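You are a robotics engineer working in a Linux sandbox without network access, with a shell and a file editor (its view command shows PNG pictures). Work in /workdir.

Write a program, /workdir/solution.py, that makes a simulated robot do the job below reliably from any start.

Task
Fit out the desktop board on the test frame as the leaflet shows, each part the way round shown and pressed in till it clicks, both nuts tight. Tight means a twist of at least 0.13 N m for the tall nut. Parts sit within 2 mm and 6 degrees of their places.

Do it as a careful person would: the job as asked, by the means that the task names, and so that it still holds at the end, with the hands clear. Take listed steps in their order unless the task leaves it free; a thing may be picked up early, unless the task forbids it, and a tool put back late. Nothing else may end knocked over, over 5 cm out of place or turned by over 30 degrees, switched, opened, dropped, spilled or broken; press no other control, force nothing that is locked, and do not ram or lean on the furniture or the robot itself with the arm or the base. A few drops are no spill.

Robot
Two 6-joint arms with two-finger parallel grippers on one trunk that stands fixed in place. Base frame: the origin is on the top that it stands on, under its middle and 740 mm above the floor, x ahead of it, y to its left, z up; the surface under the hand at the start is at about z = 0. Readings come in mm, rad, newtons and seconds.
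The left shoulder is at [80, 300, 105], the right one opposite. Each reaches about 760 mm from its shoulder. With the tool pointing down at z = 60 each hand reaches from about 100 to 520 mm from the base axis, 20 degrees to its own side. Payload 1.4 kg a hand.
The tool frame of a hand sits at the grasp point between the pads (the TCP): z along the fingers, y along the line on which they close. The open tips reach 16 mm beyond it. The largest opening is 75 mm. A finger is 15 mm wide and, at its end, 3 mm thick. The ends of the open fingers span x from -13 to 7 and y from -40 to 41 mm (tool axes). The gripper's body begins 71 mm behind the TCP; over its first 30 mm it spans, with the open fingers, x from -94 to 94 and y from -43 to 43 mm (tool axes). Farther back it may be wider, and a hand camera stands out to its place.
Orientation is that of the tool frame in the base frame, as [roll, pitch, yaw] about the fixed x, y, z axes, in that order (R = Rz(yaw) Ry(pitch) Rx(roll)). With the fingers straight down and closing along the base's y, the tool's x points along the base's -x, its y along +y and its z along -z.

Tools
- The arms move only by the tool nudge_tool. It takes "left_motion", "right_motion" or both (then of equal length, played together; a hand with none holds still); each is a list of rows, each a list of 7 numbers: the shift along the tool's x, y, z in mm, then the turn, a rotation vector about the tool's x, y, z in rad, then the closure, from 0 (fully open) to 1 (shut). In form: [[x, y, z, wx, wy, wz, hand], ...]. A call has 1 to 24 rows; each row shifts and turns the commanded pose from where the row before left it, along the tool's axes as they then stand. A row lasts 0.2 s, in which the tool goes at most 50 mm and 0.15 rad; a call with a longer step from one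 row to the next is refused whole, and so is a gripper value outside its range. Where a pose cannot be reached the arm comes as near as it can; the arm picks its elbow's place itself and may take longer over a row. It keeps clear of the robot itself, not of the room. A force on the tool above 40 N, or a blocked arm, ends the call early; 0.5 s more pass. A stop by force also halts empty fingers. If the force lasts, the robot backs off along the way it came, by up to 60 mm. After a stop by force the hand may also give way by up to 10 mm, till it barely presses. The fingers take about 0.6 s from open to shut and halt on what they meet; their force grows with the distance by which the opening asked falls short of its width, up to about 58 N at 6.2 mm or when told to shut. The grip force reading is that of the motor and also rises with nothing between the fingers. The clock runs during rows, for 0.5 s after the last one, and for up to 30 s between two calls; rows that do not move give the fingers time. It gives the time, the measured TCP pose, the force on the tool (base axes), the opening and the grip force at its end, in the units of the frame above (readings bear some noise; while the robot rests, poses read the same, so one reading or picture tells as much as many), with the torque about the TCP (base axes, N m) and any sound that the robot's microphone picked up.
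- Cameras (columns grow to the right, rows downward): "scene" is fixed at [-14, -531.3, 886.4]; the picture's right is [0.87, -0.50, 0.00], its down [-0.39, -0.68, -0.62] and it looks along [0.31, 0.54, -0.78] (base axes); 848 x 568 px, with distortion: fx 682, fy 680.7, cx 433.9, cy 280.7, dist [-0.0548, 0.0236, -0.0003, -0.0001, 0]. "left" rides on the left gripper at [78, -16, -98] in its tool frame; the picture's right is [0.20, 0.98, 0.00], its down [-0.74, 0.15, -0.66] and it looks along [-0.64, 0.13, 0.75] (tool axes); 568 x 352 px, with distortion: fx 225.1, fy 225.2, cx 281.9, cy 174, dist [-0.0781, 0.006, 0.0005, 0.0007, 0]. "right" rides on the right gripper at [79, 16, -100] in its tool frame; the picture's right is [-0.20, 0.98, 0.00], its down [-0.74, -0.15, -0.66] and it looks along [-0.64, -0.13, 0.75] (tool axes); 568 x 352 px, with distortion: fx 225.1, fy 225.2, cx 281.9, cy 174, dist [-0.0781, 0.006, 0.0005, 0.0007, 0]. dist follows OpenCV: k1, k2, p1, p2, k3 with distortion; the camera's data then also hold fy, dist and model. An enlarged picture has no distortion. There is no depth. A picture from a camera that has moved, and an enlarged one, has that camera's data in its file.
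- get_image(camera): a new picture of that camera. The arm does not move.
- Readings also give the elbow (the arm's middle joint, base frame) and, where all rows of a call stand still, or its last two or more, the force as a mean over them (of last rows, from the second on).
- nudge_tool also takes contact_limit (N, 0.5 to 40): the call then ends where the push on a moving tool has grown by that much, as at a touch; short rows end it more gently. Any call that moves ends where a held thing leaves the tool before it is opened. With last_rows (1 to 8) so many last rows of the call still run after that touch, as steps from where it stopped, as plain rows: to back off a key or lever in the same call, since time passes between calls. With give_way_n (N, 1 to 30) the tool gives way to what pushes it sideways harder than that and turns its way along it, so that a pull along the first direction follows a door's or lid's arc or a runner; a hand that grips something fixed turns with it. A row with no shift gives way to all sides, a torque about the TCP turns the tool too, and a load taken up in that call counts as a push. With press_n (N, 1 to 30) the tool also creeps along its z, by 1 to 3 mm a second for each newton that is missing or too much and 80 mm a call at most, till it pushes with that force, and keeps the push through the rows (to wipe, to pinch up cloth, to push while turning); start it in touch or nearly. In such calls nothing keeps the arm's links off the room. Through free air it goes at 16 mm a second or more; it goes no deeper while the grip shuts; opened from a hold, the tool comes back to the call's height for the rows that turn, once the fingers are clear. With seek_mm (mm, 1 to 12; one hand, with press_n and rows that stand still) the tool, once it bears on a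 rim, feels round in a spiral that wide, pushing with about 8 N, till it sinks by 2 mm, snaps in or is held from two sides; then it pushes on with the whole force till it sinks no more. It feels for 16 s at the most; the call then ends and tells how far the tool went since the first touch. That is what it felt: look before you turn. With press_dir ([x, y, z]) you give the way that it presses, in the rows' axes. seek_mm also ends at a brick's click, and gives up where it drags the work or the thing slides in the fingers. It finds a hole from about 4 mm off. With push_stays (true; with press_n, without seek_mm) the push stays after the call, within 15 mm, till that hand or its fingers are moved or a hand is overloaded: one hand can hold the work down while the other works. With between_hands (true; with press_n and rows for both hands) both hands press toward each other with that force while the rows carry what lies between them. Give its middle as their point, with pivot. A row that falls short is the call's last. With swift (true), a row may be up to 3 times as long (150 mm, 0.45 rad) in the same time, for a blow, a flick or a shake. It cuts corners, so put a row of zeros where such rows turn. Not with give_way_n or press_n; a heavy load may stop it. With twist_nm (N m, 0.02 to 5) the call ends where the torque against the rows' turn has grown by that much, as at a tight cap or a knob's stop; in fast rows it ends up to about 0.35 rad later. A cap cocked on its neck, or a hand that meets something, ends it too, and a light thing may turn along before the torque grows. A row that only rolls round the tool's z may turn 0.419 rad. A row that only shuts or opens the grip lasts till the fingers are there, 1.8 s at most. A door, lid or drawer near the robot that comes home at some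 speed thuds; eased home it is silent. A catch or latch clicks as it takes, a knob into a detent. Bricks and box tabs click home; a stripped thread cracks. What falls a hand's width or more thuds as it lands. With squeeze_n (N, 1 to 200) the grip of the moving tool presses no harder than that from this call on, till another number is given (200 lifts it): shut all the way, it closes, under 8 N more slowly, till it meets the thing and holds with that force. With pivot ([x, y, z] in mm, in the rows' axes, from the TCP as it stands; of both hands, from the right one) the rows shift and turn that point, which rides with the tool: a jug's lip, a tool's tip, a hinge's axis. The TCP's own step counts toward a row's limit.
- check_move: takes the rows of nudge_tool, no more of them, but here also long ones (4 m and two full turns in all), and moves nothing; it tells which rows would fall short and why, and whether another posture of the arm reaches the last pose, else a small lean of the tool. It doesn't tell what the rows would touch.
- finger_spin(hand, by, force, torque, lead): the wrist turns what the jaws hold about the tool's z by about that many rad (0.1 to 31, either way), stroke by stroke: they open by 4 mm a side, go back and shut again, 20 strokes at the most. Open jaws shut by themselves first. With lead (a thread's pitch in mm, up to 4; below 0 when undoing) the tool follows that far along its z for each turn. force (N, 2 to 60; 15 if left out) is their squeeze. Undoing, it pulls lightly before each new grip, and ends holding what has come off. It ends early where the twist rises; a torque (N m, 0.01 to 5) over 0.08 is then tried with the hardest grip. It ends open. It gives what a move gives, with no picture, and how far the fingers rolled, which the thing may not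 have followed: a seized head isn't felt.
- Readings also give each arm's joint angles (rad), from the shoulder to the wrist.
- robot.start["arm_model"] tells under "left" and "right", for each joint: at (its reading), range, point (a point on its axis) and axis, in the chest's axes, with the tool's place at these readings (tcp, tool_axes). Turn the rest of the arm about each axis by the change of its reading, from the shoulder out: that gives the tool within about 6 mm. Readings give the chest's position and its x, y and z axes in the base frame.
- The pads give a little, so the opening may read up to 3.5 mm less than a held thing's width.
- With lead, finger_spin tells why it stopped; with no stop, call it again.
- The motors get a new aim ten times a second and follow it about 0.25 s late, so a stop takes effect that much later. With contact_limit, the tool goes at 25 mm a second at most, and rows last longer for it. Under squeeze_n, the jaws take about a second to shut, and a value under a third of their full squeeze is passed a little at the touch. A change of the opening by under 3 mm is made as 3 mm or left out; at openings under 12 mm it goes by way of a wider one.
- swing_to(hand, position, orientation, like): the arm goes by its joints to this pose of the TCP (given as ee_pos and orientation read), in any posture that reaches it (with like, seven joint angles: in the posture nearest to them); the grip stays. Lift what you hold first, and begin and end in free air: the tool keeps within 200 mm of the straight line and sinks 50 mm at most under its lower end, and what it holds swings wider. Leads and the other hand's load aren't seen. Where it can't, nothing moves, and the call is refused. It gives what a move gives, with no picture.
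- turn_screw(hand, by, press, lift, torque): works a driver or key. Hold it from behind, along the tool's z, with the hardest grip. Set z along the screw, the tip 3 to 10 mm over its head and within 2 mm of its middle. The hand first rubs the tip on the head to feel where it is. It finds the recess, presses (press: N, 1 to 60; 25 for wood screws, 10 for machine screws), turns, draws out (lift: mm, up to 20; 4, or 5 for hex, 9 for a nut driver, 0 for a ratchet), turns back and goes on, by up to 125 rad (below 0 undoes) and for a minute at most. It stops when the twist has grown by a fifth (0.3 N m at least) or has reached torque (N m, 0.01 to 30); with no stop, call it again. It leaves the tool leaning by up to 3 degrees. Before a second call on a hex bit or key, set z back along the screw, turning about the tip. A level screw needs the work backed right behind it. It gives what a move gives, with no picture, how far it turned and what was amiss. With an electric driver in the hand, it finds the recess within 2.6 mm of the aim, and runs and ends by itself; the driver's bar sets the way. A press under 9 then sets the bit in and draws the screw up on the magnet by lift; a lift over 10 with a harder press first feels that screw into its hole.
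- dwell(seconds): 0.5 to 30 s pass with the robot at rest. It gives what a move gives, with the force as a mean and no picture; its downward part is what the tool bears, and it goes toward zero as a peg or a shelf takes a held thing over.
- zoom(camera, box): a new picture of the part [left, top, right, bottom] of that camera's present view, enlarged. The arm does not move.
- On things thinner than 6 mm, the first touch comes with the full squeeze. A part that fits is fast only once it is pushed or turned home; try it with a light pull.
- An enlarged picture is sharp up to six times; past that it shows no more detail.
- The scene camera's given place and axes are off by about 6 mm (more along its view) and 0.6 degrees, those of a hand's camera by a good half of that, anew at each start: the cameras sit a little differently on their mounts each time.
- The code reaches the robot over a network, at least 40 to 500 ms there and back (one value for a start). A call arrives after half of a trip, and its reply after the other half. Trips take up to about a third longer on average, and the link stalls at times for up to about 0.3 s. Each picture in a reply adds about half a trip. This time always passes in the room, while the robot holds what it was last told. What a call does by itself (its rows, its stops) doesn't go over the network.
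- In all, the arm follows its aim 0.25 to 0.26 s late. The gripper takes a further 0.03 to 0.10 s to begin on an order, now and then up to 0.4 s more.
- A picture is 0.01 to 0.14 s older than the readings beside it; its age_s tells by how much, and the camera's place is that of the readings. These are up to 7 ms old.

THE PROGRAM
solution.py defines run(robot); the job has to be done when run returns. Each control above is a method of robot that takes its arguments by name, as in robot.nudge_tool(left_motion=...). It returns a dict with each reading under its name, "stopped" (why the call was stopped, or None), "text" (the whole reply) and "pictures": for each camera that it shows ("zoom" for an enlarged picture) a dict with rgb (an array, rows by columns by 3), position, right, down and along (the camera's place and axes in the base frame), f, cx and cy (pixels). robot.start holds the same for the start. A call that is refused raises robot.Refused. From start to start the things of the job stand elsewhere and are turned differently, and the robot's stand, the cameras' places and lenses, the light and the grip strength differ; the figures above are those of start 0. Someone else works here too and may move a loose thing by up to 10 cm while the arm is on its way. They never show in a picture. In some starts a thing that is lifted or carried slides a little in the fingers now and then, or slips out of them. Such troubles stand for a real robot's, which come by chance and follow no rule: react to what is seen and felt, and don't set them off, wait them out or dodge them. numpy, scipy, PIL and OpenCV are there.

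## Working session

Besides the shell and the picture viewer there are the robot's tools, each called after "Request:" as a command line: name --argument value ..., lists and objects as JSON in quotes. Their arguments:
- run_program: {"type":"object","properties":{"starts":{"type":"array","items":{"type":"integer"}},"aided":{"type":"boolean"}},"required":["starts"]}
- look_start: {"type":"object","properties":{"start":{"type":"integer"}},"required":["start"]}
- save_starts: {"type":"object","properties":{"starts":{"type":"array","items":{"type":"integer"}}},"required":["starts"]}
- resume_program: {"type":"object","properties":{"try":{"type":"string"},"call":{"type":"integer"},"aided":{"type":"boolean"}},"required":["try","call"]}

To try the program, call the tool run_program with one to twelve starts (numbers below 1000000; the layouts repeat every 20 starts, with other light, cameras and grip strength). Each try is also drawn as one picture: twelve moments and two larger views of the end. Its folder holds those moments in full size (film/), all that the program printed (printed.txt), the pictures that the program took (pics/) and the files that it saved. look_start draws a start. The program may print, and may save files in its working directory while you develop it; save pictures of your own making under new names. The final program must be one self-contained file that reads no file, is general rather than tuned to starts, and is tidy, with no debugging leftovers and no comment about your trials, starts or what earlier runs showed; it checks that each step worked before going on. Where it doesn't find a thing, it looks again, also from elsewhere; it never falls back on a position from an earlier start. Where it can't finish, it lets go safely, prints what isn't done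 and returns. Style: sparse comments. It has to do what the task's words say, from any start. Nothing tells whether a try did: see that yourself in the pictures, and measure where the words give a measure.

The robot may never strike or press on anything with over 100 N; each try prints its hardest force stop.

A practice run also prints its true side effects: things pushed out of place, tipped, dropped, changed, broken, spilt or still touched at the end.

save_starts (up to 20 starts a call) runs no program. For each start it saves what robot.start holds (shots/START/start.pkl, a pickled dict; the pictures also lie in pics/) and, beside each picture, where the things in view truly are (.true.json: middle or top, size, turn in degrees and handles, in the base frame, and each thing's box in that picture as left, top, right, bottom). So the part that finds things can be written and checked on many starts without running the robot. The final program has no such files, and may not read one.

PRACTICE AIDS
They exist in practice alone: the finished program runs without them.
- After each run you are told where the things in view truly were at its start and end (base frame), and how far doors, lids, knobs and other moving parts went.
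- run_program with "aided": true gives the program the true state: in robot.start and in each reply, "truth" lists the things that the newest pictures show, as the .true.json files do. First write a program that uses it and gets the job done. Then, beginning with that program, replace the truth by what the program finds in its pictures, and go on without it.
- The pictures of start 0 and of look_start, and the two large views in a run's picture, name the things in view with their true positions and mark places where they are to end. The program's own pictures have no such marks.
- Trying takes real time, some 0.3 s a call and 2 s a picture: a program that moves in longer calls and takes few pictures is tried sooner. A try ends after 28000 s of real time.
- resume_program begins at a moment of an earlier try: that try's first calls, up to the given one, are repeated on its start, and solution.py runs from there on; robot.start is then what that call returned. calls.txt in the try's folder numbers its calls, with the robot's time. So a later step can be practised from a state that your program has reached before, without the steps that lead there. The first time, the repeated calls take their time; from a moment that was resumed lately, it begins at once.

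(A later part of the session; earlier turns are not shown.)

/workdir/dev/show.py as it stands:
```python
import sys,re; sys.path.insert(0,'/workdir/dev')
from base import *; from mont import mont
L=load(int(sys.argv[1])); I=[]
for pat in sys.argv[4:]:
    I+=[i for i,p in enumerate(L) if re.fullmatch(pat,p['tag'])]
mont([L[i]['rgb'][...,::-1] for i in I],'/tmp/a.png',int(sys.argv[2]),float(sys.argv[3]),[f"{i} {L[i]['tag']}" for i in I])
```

View /tmp/b.png

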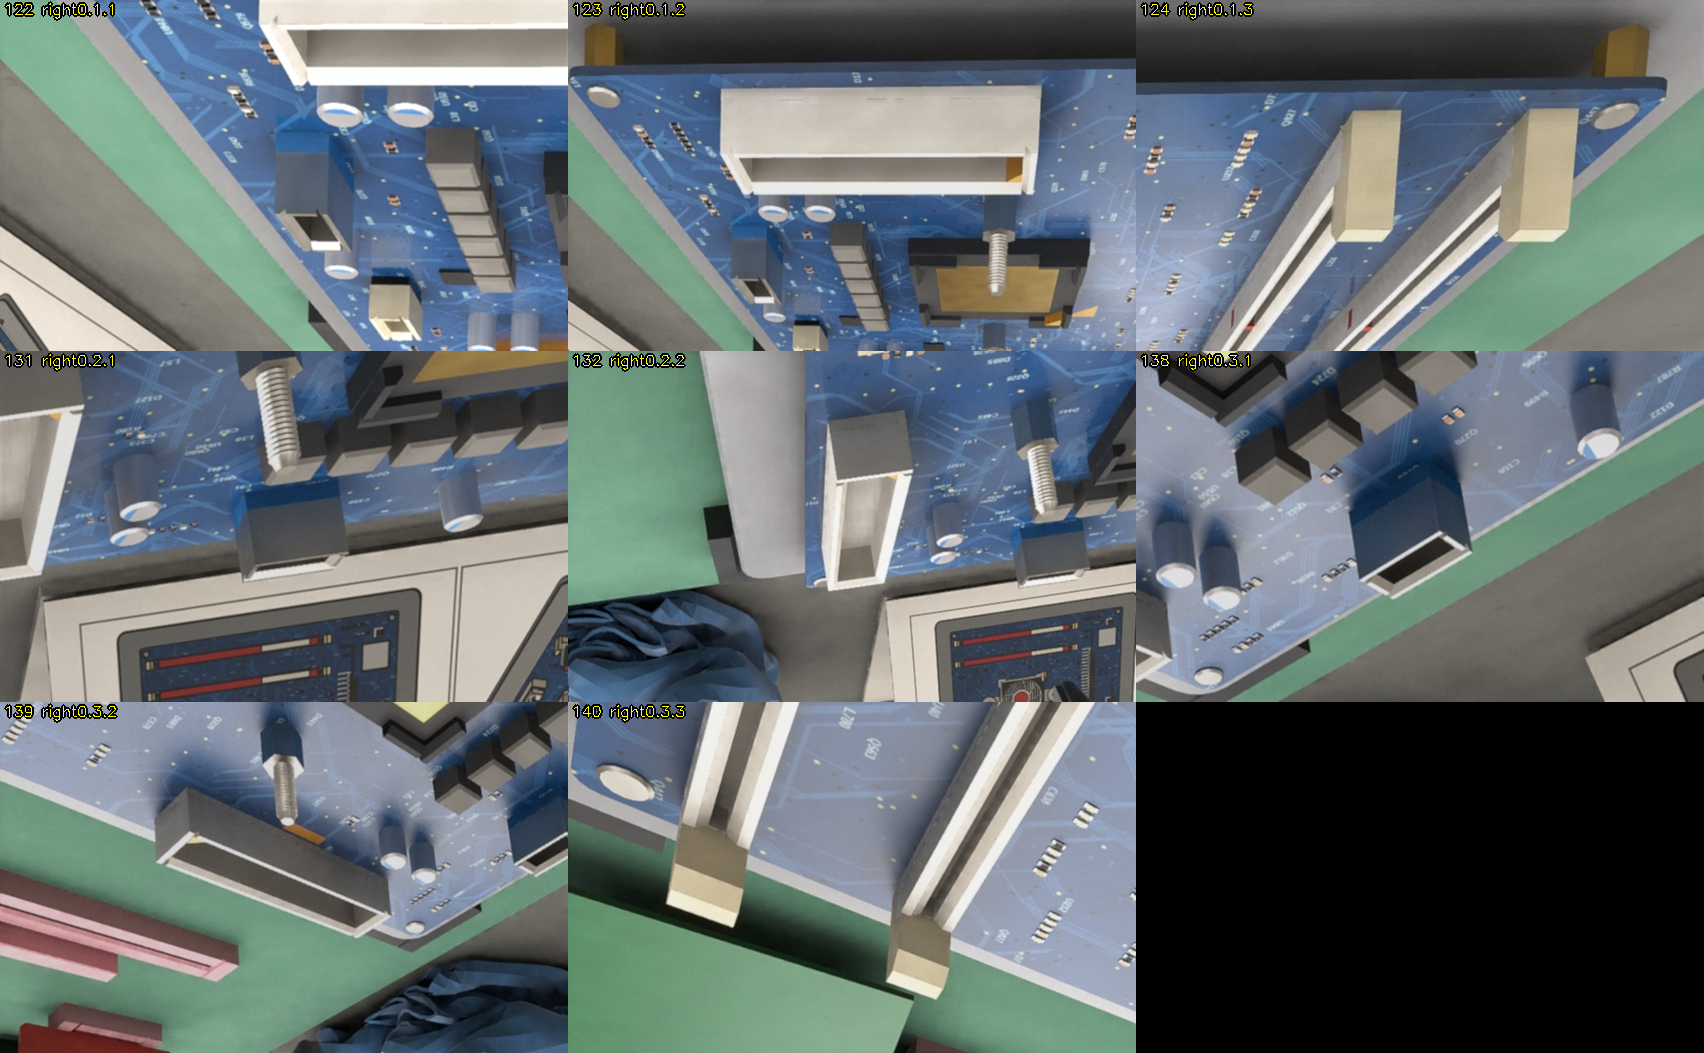

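View /tmp/a.png

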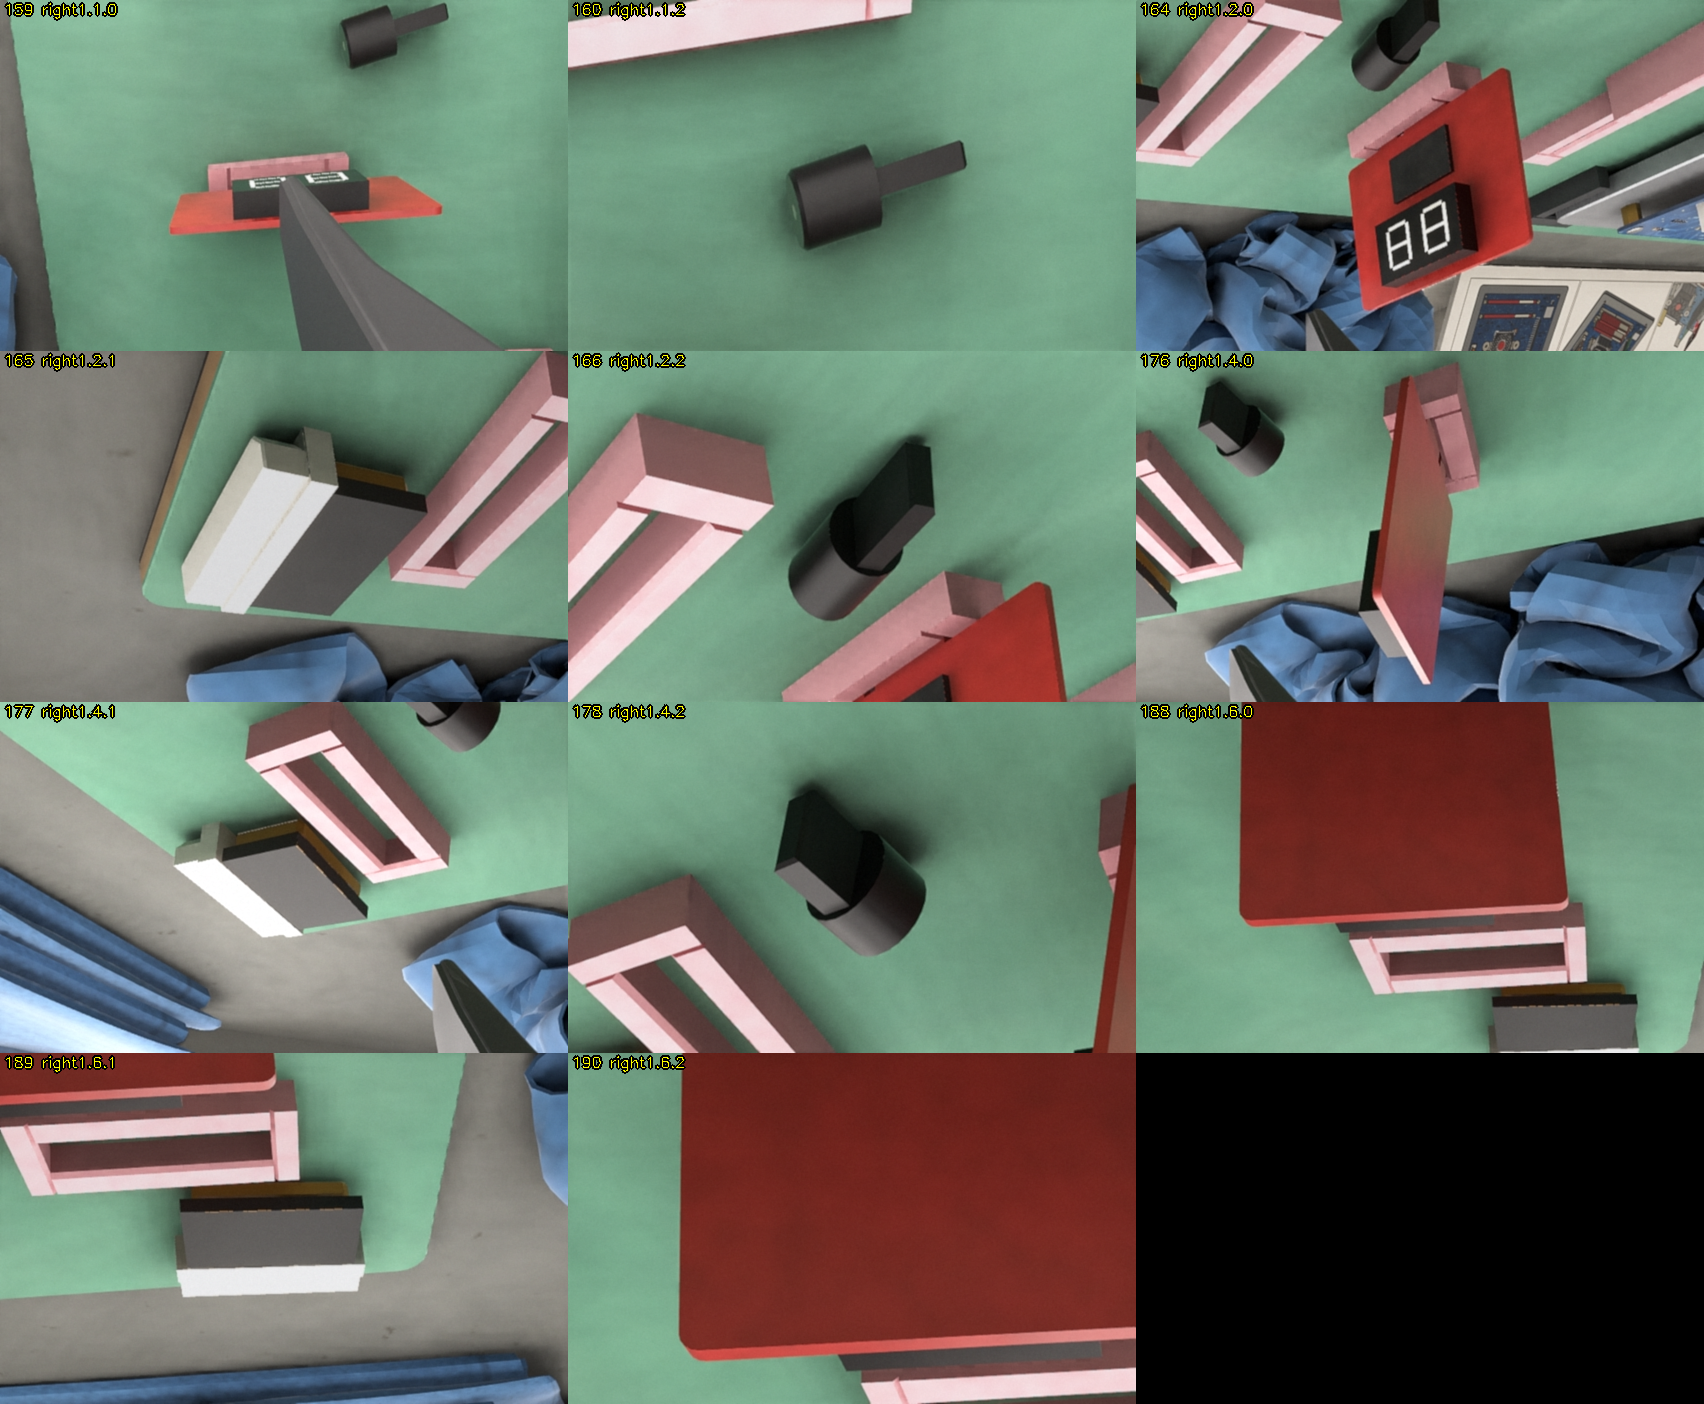

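```bash
cd /workdir; python3 dev/show.py 5 3 1 'left1\.[13]\.[012]' 'left2\.[12]\.[01]' 'left3\.[12]\.[01]'; cp /tmp/a.png /tmp/b.png;  python3 dev/show.py 5 4 .75 'right2\.[0235]\.[0123]'
```

```text
(no output)
```

View /tmp/b.png

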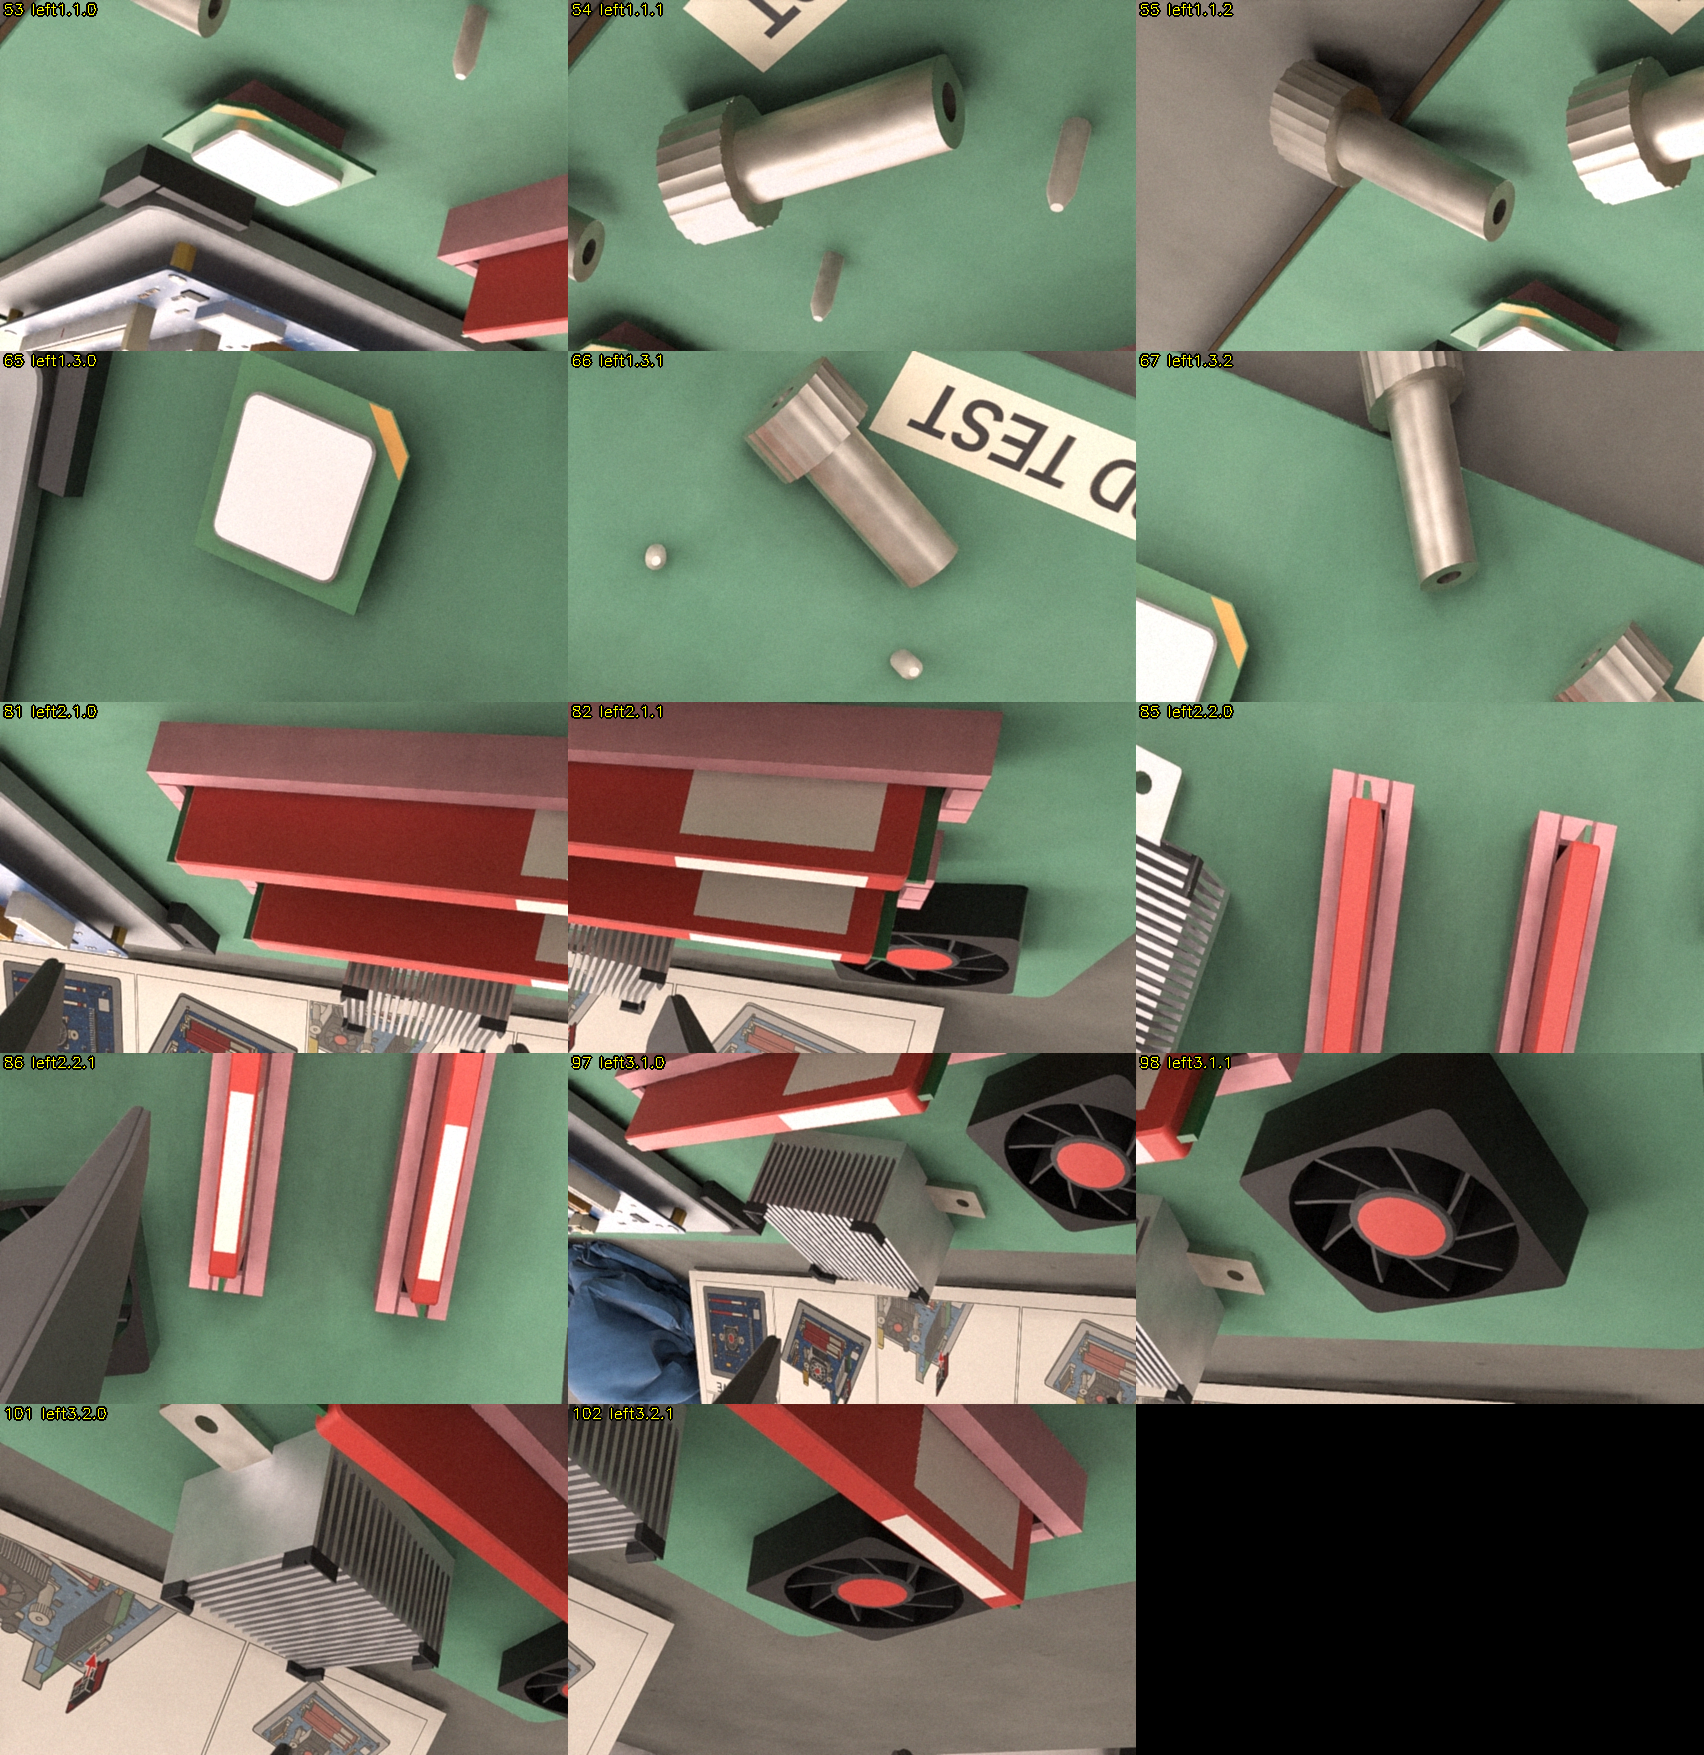

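View /tmp/a.png

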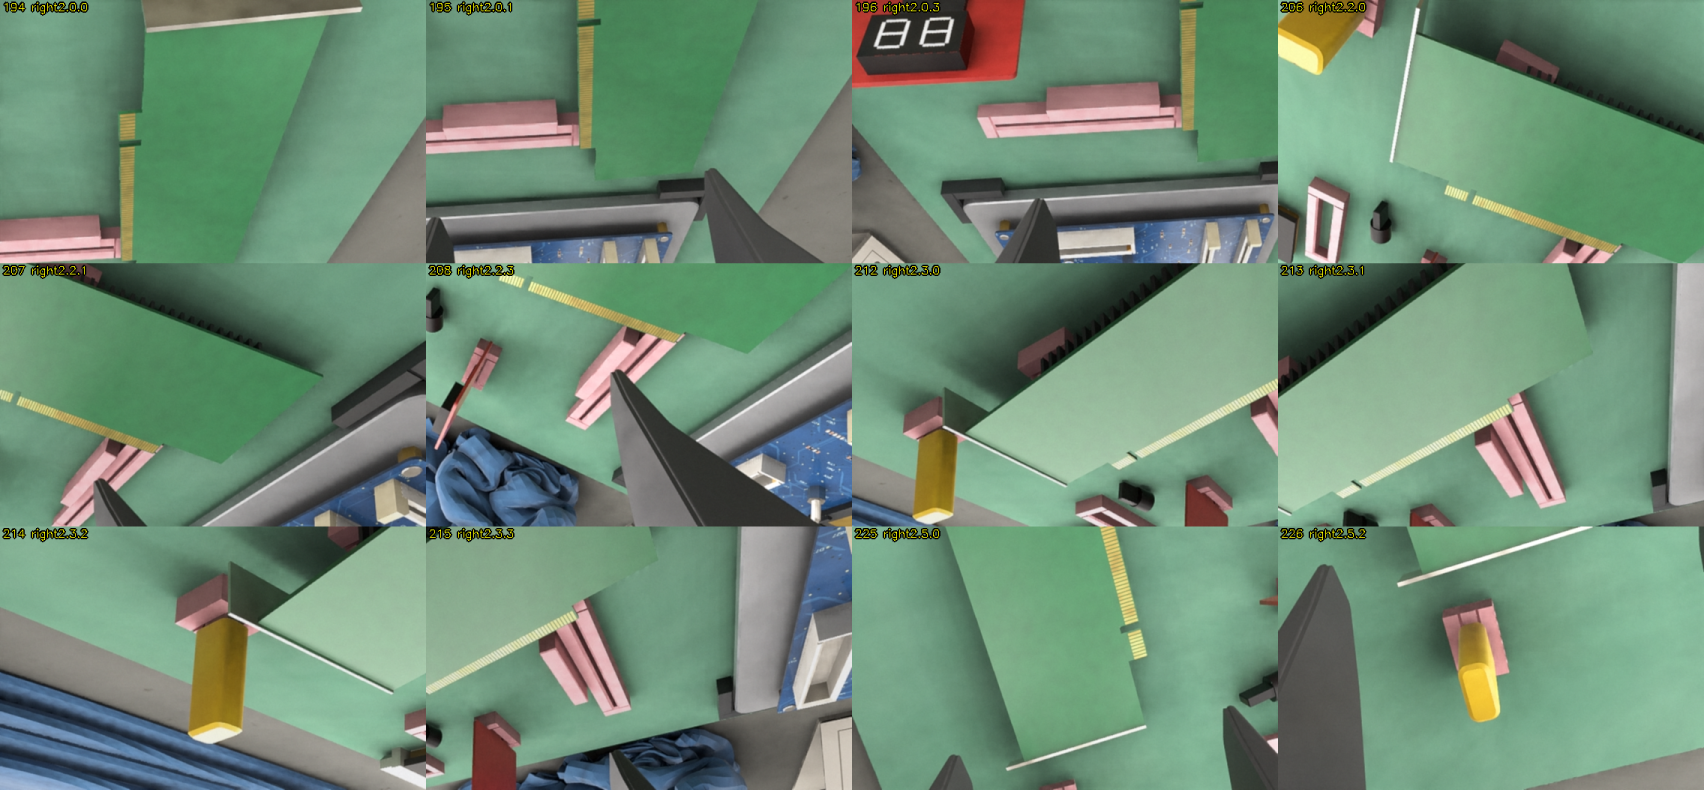

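```bash
cd /workdir
mkdir -p src; cat > src/a_geom.py <<'EOF'
"""Fits out the desktop board: model-based vision, self-calibration, planned grips and felt presses."""
import itertools

import cv2
import numpy as np
from scipy.spatial import ConvexHull
from scipy.spatial.transform import Rotation

PI = np.pi
EX, EY, EZ = np.eye(3)


# ---------------------------------------------------------------- geometry

def rx(a):
    c, s = np.cos(a), np.sin(a)
    return np.array([[1, 0, 0], [0, c, -s], [0, s, c]])


def ry(a):
    c, s = np.cos(a), np.sin(a)
    return np.array([[c, 0, s], [0, 1, 0], [-s, 0, c]])


def rz(a):
    c, s = np.cos(a), np.sin(a)
    return np.array([[c, -s, 0], [s, c, 0], [0, 0, 1]])


def pose(R=None, p=(0, 0, 0)):
    T = np.eye(4)
    if R is not None:
        T[:3, :3] = R
    T[:3, 3] = p
    return T


def shift(*p):
    return pose(None, p[0] if len(p) == 1 else p)


def inv(T):
    return pose(T[:3, :3].T, -T[:3, :3].T @ T[:3, 3])


def app(T, P):
    return np.asarray(P, float) @ T[:3, :3].T + T[:3, 3]


def rmat(v):
    return cv2.Rodrigues(np.array(v, float))[0]


def rvec(R):
    s = np.array([R[2, 1] - R[1, 2], R[0, 2] - R[2, 0], R[1, 0] - R[0, 1]]) / 2
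    c, n = (R[0, 0] + R[1, 1] + R[2, 2] - 1) / 2, np.linalg.norm(s)
    if c < -0.9:
        return Rotation.from_matrix(R[:3, :3]).as_rotvec()
    return s * np.arctan2(n, c) / n if n > 1e-12 else s


def step(x):
    return pose(rmat(x[3:6]), x[:3])


def twist(T):
    return np.r_[T[:3, 3], rvec(T)]


def norm(v):
    return float(np.linalg.norm(v))


def unit(v):
    return np.asarray(v, float) / max(norm(v), 1e-12)


def angle(a, b):
    return float(np.arccos(np.clip(unit(a) @ unit(b), -1, 1)))


def swing(a, b):
    """The shortest turn that takes direction a to b."""
    axis = np.cross(a, b)
    if norm(axis) < 1e-9:
        axis = np.cross(a, EX if abs(unit(a)[0]) < 0.9 else EY)
    return rmat(unit(axis) * angle(a, b))


def turned(T, R, about):
    """Pose T turned by R (outer axes) about an outer point."""
    return pose(R, about - R @ about) @ T


def gap(A, B):
    return norm(A[:3, 3] - B[:3, 3]), norm(rvec(inv(A) @ B))


def blend(A, B, t):
    return pose(A[:3, :3] @ rmat(t * rvec(inv(A) @ B)), A[:3, 3] + t * (B[:3, 3] - A[:3, 3]))


# ---------------------------------------------------------------- solids

def loft(low, high, colour, top=None, round_=False, faint=False):
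    """A convex solid between two polygons. Faint solids hide things but give no edges."""
    return [(np.array(low, float), np.array(high, float), colour, top or colour, round_, faint)]


def prism(outline, a0, a1, colour, axis=2, **style):
    return loft(np.insert(np.array(outline, float), axis, a0, 1), np.insert(np.array(outline, float), axis, a1, 1),
                colour, **style)


def block(x0, x1, y0, y1, z0, z1, colour, **style):
    return prism([(x0, y0), (x1, y0), (x1, y1), (x0, y1)], z0, z1, colour, **style)


def box(x, y, sx, sy, z0, z1, colour, **style):
    return block(x - sx / 2, x + sx / 2, y - sy / 2, y + sy / 2, z0, z1, colour, **style)


def ring(x, y, d, n=20):
    a = np.arange(n) * 2 * PI / n
    return np.c_[x + d / 2 * np.cos(a), y + d / 2 * np.sin(a)]


def rod(x, y, d, z0, z1, colour, n=20, **style):
    return prism(ring(x, y, d, n), z0, z1, colour, round_=n > 8, **style)


def rounded(x, y, sx, sy, r):
    return [(x + np.sign(np.cos(a)) * (sx / 2 - r) + r * np.cos(a + d),
             y + np.sign(np.sin(a)) * (sy / 2 - r) + r * np.sin(a + d))
            for a in PI / 4 + np.arange(4) * PI / 2 for d in np.linspace(-PI / 4, PI / 4, 4)]


def wall(axis, a0, a1, inner, outer, z0, z1, bevel, colour, **style):
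    """A wall along x (axis 0) or y, bevelled at the top of its inner side."""
    s = np.sign(outer - inner)
    return prism([(inner, z0), (outer, z0), (outer, z1), (inner + s * bevel, z1), (inner, z1 - bevel)],
                 a0, a1, colour, axis, **style)


def pocket(x, y, sx, sy, ix, iy, z0, z1, bevel, colour, **style):
    return sum((wall(0, x - sx / 2, x + sx / 2, y + s * iy / 2, y + s * sy / 2, z0, z1, bevel, colour, **style)
                + wall(1, y - sy / 2, y + sy / 2, x + s * ix / 2, x + s * sx / 2, z0, z1, bevel, colour, **style)
                for s in (-1, 1)), [])


class Shape:
    """A union of convex solids, with its faces and edges."""

    def __init__(self, solids):
        V, N, D, colours, E, faces, smooth, self.spans = [], [], [], [], [], [], [], []
        v0 = f0 = 0
        for low, high, colour, top, round_, faint in solids:
            n, P = len(low), np.vstack([low, high])
            i, j = np.arange(n), (np.arange(n) + 1) % n
            normals = np.vstack([np.cross(high[j] - low[i], high[i] - low[j]),
                                 np.cross(low[n // 3] - low[0], low[2 * n // 3] - low[0]),
                                 np.cross(high[n // 3] - high[0], high[2 * n // 3] - high[0])])
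            points = np.vstack([(low[i] + low[j] + high[i] + high[j]) / 4, low.mean(0), high.mean(0)])
            normals *= np.sign(np.sum(normals * (points - P.mean(0)), 1))[:, None]
            normals /= np.maximum(np.linalg.norm(normals, axis=1), 1e-12)[:, None]
            V.append(P)
            N.append(normals)
            D.append(np.sum(normals * points, 1))
            colours += [colour] * (n + 1) + [top]
            if not faint:
                E.append(v0 + np.vstack([np.c_[i, j], np.c_[i, j] + n, np.c_[j, j + n]]))
                faces.append(f0 + np.vstack([np.c_[i, 0 * i + n], np.c_[i, 0 * i + n + 1], np.c_[i, j]]))
                smooth += [False] * (2 * n) + [round_] * n
            self.spans.append((v0, v0 + 2 * n, f0, f0 + n + 2))
            v0, f0 = v0 + 2 * n, f0 + n + 2
        self.V, self.N, self.D = np.vstack(V), np.vstack(N), np.concatenate(D)
        self.colours = np.array(colours, float)
        self.E = np.vstack(E) if E else np.zeros((0, 2), int)
        self.faces = np.vstack(faces) if E else np.zeros((0, 2), int)
        self.smooth = np.array(smooth, bool)
        self.starts = np.array([s[0] for s in self.spans])
        self.low, self.high = self.V.min(0), self.V.max(0)
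        self.centre, self.radius = (self.low + self.high) / 2, norm(self.high - self.low) / 2
EOF
cat > src/c_vision.py <<'EOF'


# ---------------------------------------------------------------- vision

class View:
    """An undistorted picture with the camera's pose C."""

    def __init__(self, picture, C):
        rgb, self.f, self.c = picture["rgb"], float(picture["f"]), np.array([picture["cx"], picture["cy"]], float)
        if picture.get("dist") is not None:
            K = np.array([[self.f, 0, self.c[0]], [0, picture["fy"], self.c[1]], [0, 0, 1]])
            square = K.copy()
            square[1, 1] = self.f
            rgb = cv2.undistort(np.ascontiguousarray(rgb), K, np.array(picture["dist"], float), None, square)
        self.rgb = cv2.GaussianBlur(rgb.astype(np.float32) / 255, (0, 0), 0.7)
        self.size = np.array(rgb.shape[1::-1], float)
        self.C = C

    def pixels(self, P):
        return P[..., :2] / np.maximum(P[..., 2:], 1.0) * self.f + self.c

    def project(self, P):
        return self.pixels(app(inv(self.C), P))

    def inside(self, uv, margin=0.0):
        return np.all((uv >= margin) & (uv <= self.size - 1 - margin), -1)

    def read(self, uv):
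        uv = np.asarray(uv, np.float32)
        flat = uv.reshape(-1, 2)
        padded = np.resize(flat, (len(flat) // 512 + 1, 512, 2))
        out = cv2.remap(self.rgb, padded, None, cv2.INTER_LINEAR, borderMode=cv2.BORDER_REPLICATE)
        return out.reshape(-1, 3)[:len(flat)].reshape(*uv.shape[:-1], 3)

    def cast(self, uv, scene):
        """For each pixel the depth, the index in the scene, the colour and the normal of what it shows."""
        rays = np.c_[(uv - self.c) / self.f, np.ones(len(uv))]
        depth, which = np.full(len(uv), 1e5), np.full(len(uv), -1)
        colour, normal = np.full((len(uv), 3), np.nan), np.zeros((len(uv), 3))
        if not len(uv):
            return depth, which, colour, normal
        first, last = uv.min(0), uv.max(0)
        for k, (shape, T) in enumerate(scene):
            M = inv(self.C) @ T
            P = app(M, shape.V)
            corners = self.pixels(P)
            low, high = np.minimum.reduceat(corners, shape.starts), np.maximum.reduceat(corners, shape.starts)
            shown = np.all((low <= last) & (high >= first), 1) & (np.maximum.reduceat(P[:, 2], shape.starts) > 1)
            N = shape.N @ M[:3, :3].T
            D = shape.D + N @ M[:3, 3]
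            for s in np.flatnonzero(shown):
                f0, f1 = shape.spans[s][2:]
                i = np.flatnonzero((uv[:, 0] >= low[s, 0]) & (uv[:, 0] <= high[s, 0])
                                   & (uv[:, 1] >= low[s, 1]) & (uv[:, 1] <= high[s, 1]))
                if not len(i):
                    continue
                slope = rays[i] @ N[f0:f1].T
                t = D[f0:f1] / np.where(slope == 0, 1e-12, slope)
                entry = np.where(slope < 0, t, -1e9)
                face, near = entry.argmax(1), entry.max(1)
                hit = (near <= np.where(slope >= 0, t, 1e9).min(1)) & (near > 0) & (near < depth[i] + 1e-4)
                i, face = i[hit], face[hit] + f0
                depth[i], which[i], colour[i] = near[hit], k, shape.colours[face]
                normal[i] = shape.N[face] @ T[:3, :3].T
        return depth, which, colour * (0.68 + 0.32 * normal[:, 2:]), normal


class Edges:
    """Points on the visible edges of the first thing in a scene, and the picture's edges near them."""

    def __init__(self, view, scene, spacing=5.0, most=900):
        shape, T = scene[0]
        self.view, M = view, inv(view.C) @ T
        front = (shape.N @ inv(M)[:3, 3] > shape.D)[shape.faces].sum(1)
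        P = app(M, shape.V)
        e = np.flatnonzero((front > 0) & ~(shape.smooth & (front == 2)) & (P[shape.E, 2].min(1) > 20))
        ends = view.pixels(P)[shape.E[e]]
        run = ends[:, 1] - ends[:, 0]
        length = np.linalg.norm(run, axis=1)
        count = np.minimum(length / spacing + np.arange(len(e)) * 0.618 % 1, 600).astype(int)
        k = np.repeat(np.arange(len(e)), count)
        t = (np.arange(len(k)) - np.repeat(np.cumsum(count) - count, count) + 0.5) / count[k]
        ab = shape.E[e[k]]
        X = shape.V[ab[:, 0]] * (1 - t[:, None]) + shape.V[ab[:, 1]] * t[:, None]
        Q = app(M, X)
        uv, n = view.pixels(Q), run[k][:, ::-1] * [1, -1] / length[k, None]
        i = np.flatnonzero(view.inside(uv, 4))
        if len(i) > 2 * most:
            i = i[np.linspace(0, len(i) - 1, 2 * most).astype(int)]
        m = len(i)
        depth, which, colour, normal = view.cast(np.vstack([uv[i], uv[i] + 1.2 * n[i], uv[i] - 1.2 * n[i]]), scene)
        z, a, b = Q[i, 2], slice(m, 2 * m), slice(2 * m, 3 * m)
        contrast = colour[a] - colour[b]
        strength = np.nan_to_num(np.linalg.norm(contrast, axis=1), nan=0.25)
        crease = np.sum(normal[a] * normal[b], 1) < 0.85
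        jump = abs(depth[a] - depth[b]) > 2.5
        covered = ((which[a] > 0) & (depth[a] < z - 2)) | ((which[b] > 0) & (depth[b] < z - 2))
        keep = (depth[:m] > z - 0.15) & ~covered & ((which[a] == 0) | (which[b] == 0))
        keep &= (strength > 0.03) | crease | jump
        i = i[keep]
        self.X, self.uv, self.n, self.ends, self.t = X[i], uv[i], n[i], ab[i], t[i]
        self.sides, self.contrast = (colour[a][keep], colour[b][keep]), np.nan_to_num(contrast[keep])
        self.outline = (which[a] != which[b])[keep]
        self.weight = np.clip(0.25 + 2.5 * strength[keep], 0, 1)
        self.scale = view.f / max(float(np.median(z)) if m else 1e3, 1.0)

    def rate(self, g):
        """How well colour gradients g (points by candidates by 3) pass for these edges, from 0 to 1."""
        size = np.linalg.norm(g, axis=-1) + 1e-6
        want = np.linalg.norm(self.contrast, axis=1)[:, None] + 1e-6
        agree = np.einsum("ikc,ic->ik", g, self.contrast) / size / want
        sure = np.clip((want - 0.1) / 0.3, 0, 0.9)
        return size / (size + 0.03 + 0.08 * want) * (1 - sure + sure * np.clip(agree, 0, 1))

    def search(self, reach):
        reach = int(np.clip(np.ceil(reach), 3, 80))
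        s = np.arange(-reach - 2, reach + 3.0)
        line, along = self.uv[:, None] + s[:, None] * self.n[:, None], self.n[:, None, ::-1] * [1.3, -1.3]
        profile = (self.view.read(line - along) + self.view.read(line) + self.view.read(line + along)) / 3
        g = profile[:, 2:] - profile[:, :-2]
        size = np.linalg.norm(g, axis=2)
        a, b, c = size[:, :-2], size[:, 1:-1], size[:, 2:]
        score = np.where((b > a) & (b >= c) & (b > 0.018) & self.view.inside(line[:, 2:-2], 1),
                         self.rate(g[:, 1:-1]), 0)
        offset = s[2:-2] + np.clip(0.5 * (a - c) / np.minimum(a - 2 * b + c, -1e-9), -0.5, 0.5)
        best = np.argsort(-score * np.exp(-0.5 * (offset / reach) ** 2), 1)[:, :4]
        self.score = np.take_along_axis(score, best, 1)
        self.aims = np.sum(self.uv * self.n, 1)[:, None] + np.take_along_axis(offset, best, 1)
        return self

    def pull(self, M, blur):
        """Weighted misfits in pixels at the camera-from-thing pose M, and their slopes for a small step of M."""
        Q = app(M, self.X)
        miss = np.sum(self.view.pixels(Q) * self.n, 1)[:, None] - self.aims
        like = self.score ** 2 * np.exp(-0.5 * (miss / blur) ** 2)
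        total = like.sum(1)
        g = np.c_[self.n, -np.sum(self.n * Q[:, :2], 1) / Q[:, 2]] * (self.view.f / Q[:, 2:]) @ M[:3, :3]
        return (np.sum(like * miss, 1) / (total + 1e-12), self.weight * total / (total + 0.04),
                np.c_[g, np.cross(self.X, g)])

    def match(self, M, blur=1.3):
        """The weight of the points that lie on an edge of the picture, and that of all."""
        miss = np.sum(self.view.pixels(app(M, self.X)) * self.n, 1)[:, None] - self.aims
        hit = np.max(np.minimum(self.score / 0.55, 1) * np.exp(-0.5 * (miss / blur) ** 2), 1, initial=0)
        return np.array([hit @ self.weight, self.weight.sum()])

    def slide(self, reach):
        """The shift in the picture, of up to reach pixels, that puts most points on edges."""
        if len(self.X) < 10:
            return np.zeros(2)
        i = np.linspace(0, len(self.X) - 1, min(len(self.X), 300)).astype(int)
        far = int(reach * 1.42) + 2
        s = np.arange(-far - 1, far + 2.0)
        stride = max(1.0, reach / 20)
        grid = np.arange(-reach, reach + 0.1, stride)
        moves = np.stack(np.meshgrid(grid, grid), -1).reshape(-1, 2)
        total = np.zeros(len(moves))
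        along = self.n[:, ::-1] * [1, -1]
        for side in np.arange(-reach, reach + 0.1, 2 * stride):
            line = (self.uv + side * along)[:, None] + s[:, None] * self.n[:, None]
            profile = np.zeros((len(self.X), len(s), 3), np.float32)
            profile[i] = self.view.read(line[i])
            total += 0
        return moves[total.argmax()]
EOF
python3 - <<'EOF'
s=open('/workdir/src/c_vision.py').read()
s=s[:s.index('    def slide(self, reach):')]+'''    def slide(self, reach):
        """The shift in the picture, of up to reach pixels, that puts most points on edges."""
        if len(self.X) < 10:
            return np.zeros(2)
        i = np.linspace(0, len(self.X) - 1, min(len(self.X), 260)).astype(int)
        stride = max(1.0, reach / 16)
        grid = np.arange(-reach, reach + 0.1, stride)
        moves = np.stack(np.meshgrid(grid, grid), -1).reshape(-1, 2)
        at, n = self.uv[i, None] + moves, self.n[i, None] * max(1.0, 0.7 * stride)
        fit = self.rate(self.view.read(at + n) - self.view.read(at - n), i) * self.view.inside(at)
        total = self.weight[i] @ fit ** 2
        return moves[np.argmax(total * (1 - 0.06 * np.sum(moves ** 2, 1) / reach ** 2))]


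def solve(edges, relative, sigma, x, blur, centre=0.0):
    """Gauss-Newton: the values x, with a prior spread sigma, for which relative(x) lays the edges on the pictures."""
    sigma = np.asarray(sigma, float)
    for spread in blur:
        now = relative(x)
        moved = [relative(x + 1e-4 * d) for d in np.diag(sigma)]
        H, b = np.eye(len(x)), (x - centre) / sigma
        for k, (e, M) in enumerate(zip(edges, now)):
            if len(e.X):
                back = inv(M)
                D = np.array([back @ m[k] for m in moved])
                chain = np.c_[D[:, :3, 3], D[:, 2, 1], D[:, 0, 2], D[:, 1, 0]].T / 1e-4
                px = max(spread * e.scale, 0.9)
                miss, weight, J = e.pull(M, px)
                J, weight = J @ chain, weight / (1.2 + 0.6 * px) ** 2
                H, b = H + J.T @ (J * weight[:, None]), b + J.T @ (miss * weight)
        x = x - sigma * np.linalg.solve(H, b)
    return x, np.linalg.inv(H) * np.outer(sigma, sigma)
'''
s=s.replace('''    def rate(self, g):''','''    def rate(self, g, i=slice(None)):''').replace("want = np.linalg.norm(self.contrast, axis=1)[:, None]","want = np.linalg.norm(self.contrast[i], axis=1)[:, None]").replace('g, self.contrast) / size','g, self.contrast[i]) / size')
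open('/workdir/src/c_vision.py','w').write(s)
EOF
cat > dev/build.py <<'EOF'
import glob,sys
def source(upto='z'):
    return ''.join(open(f).read() for f in sorted(glob.glob('/workdir/src/[a-z]_*.py')) if f.split('/')[-1][0]<=upto)
if __name__=='__main__':
    s=source(); open('/workdir/dev/sol.py','w').write(s)
    if len(sys.argv)>1 and sys.argv[1]=='final': open('/workdir/solution.py','w').write(s)
EOF
python3 dev/build.py; python3 -c "import sys; sys.path.insert(0,'dev'); import sol"
```

```text
(no output)
```

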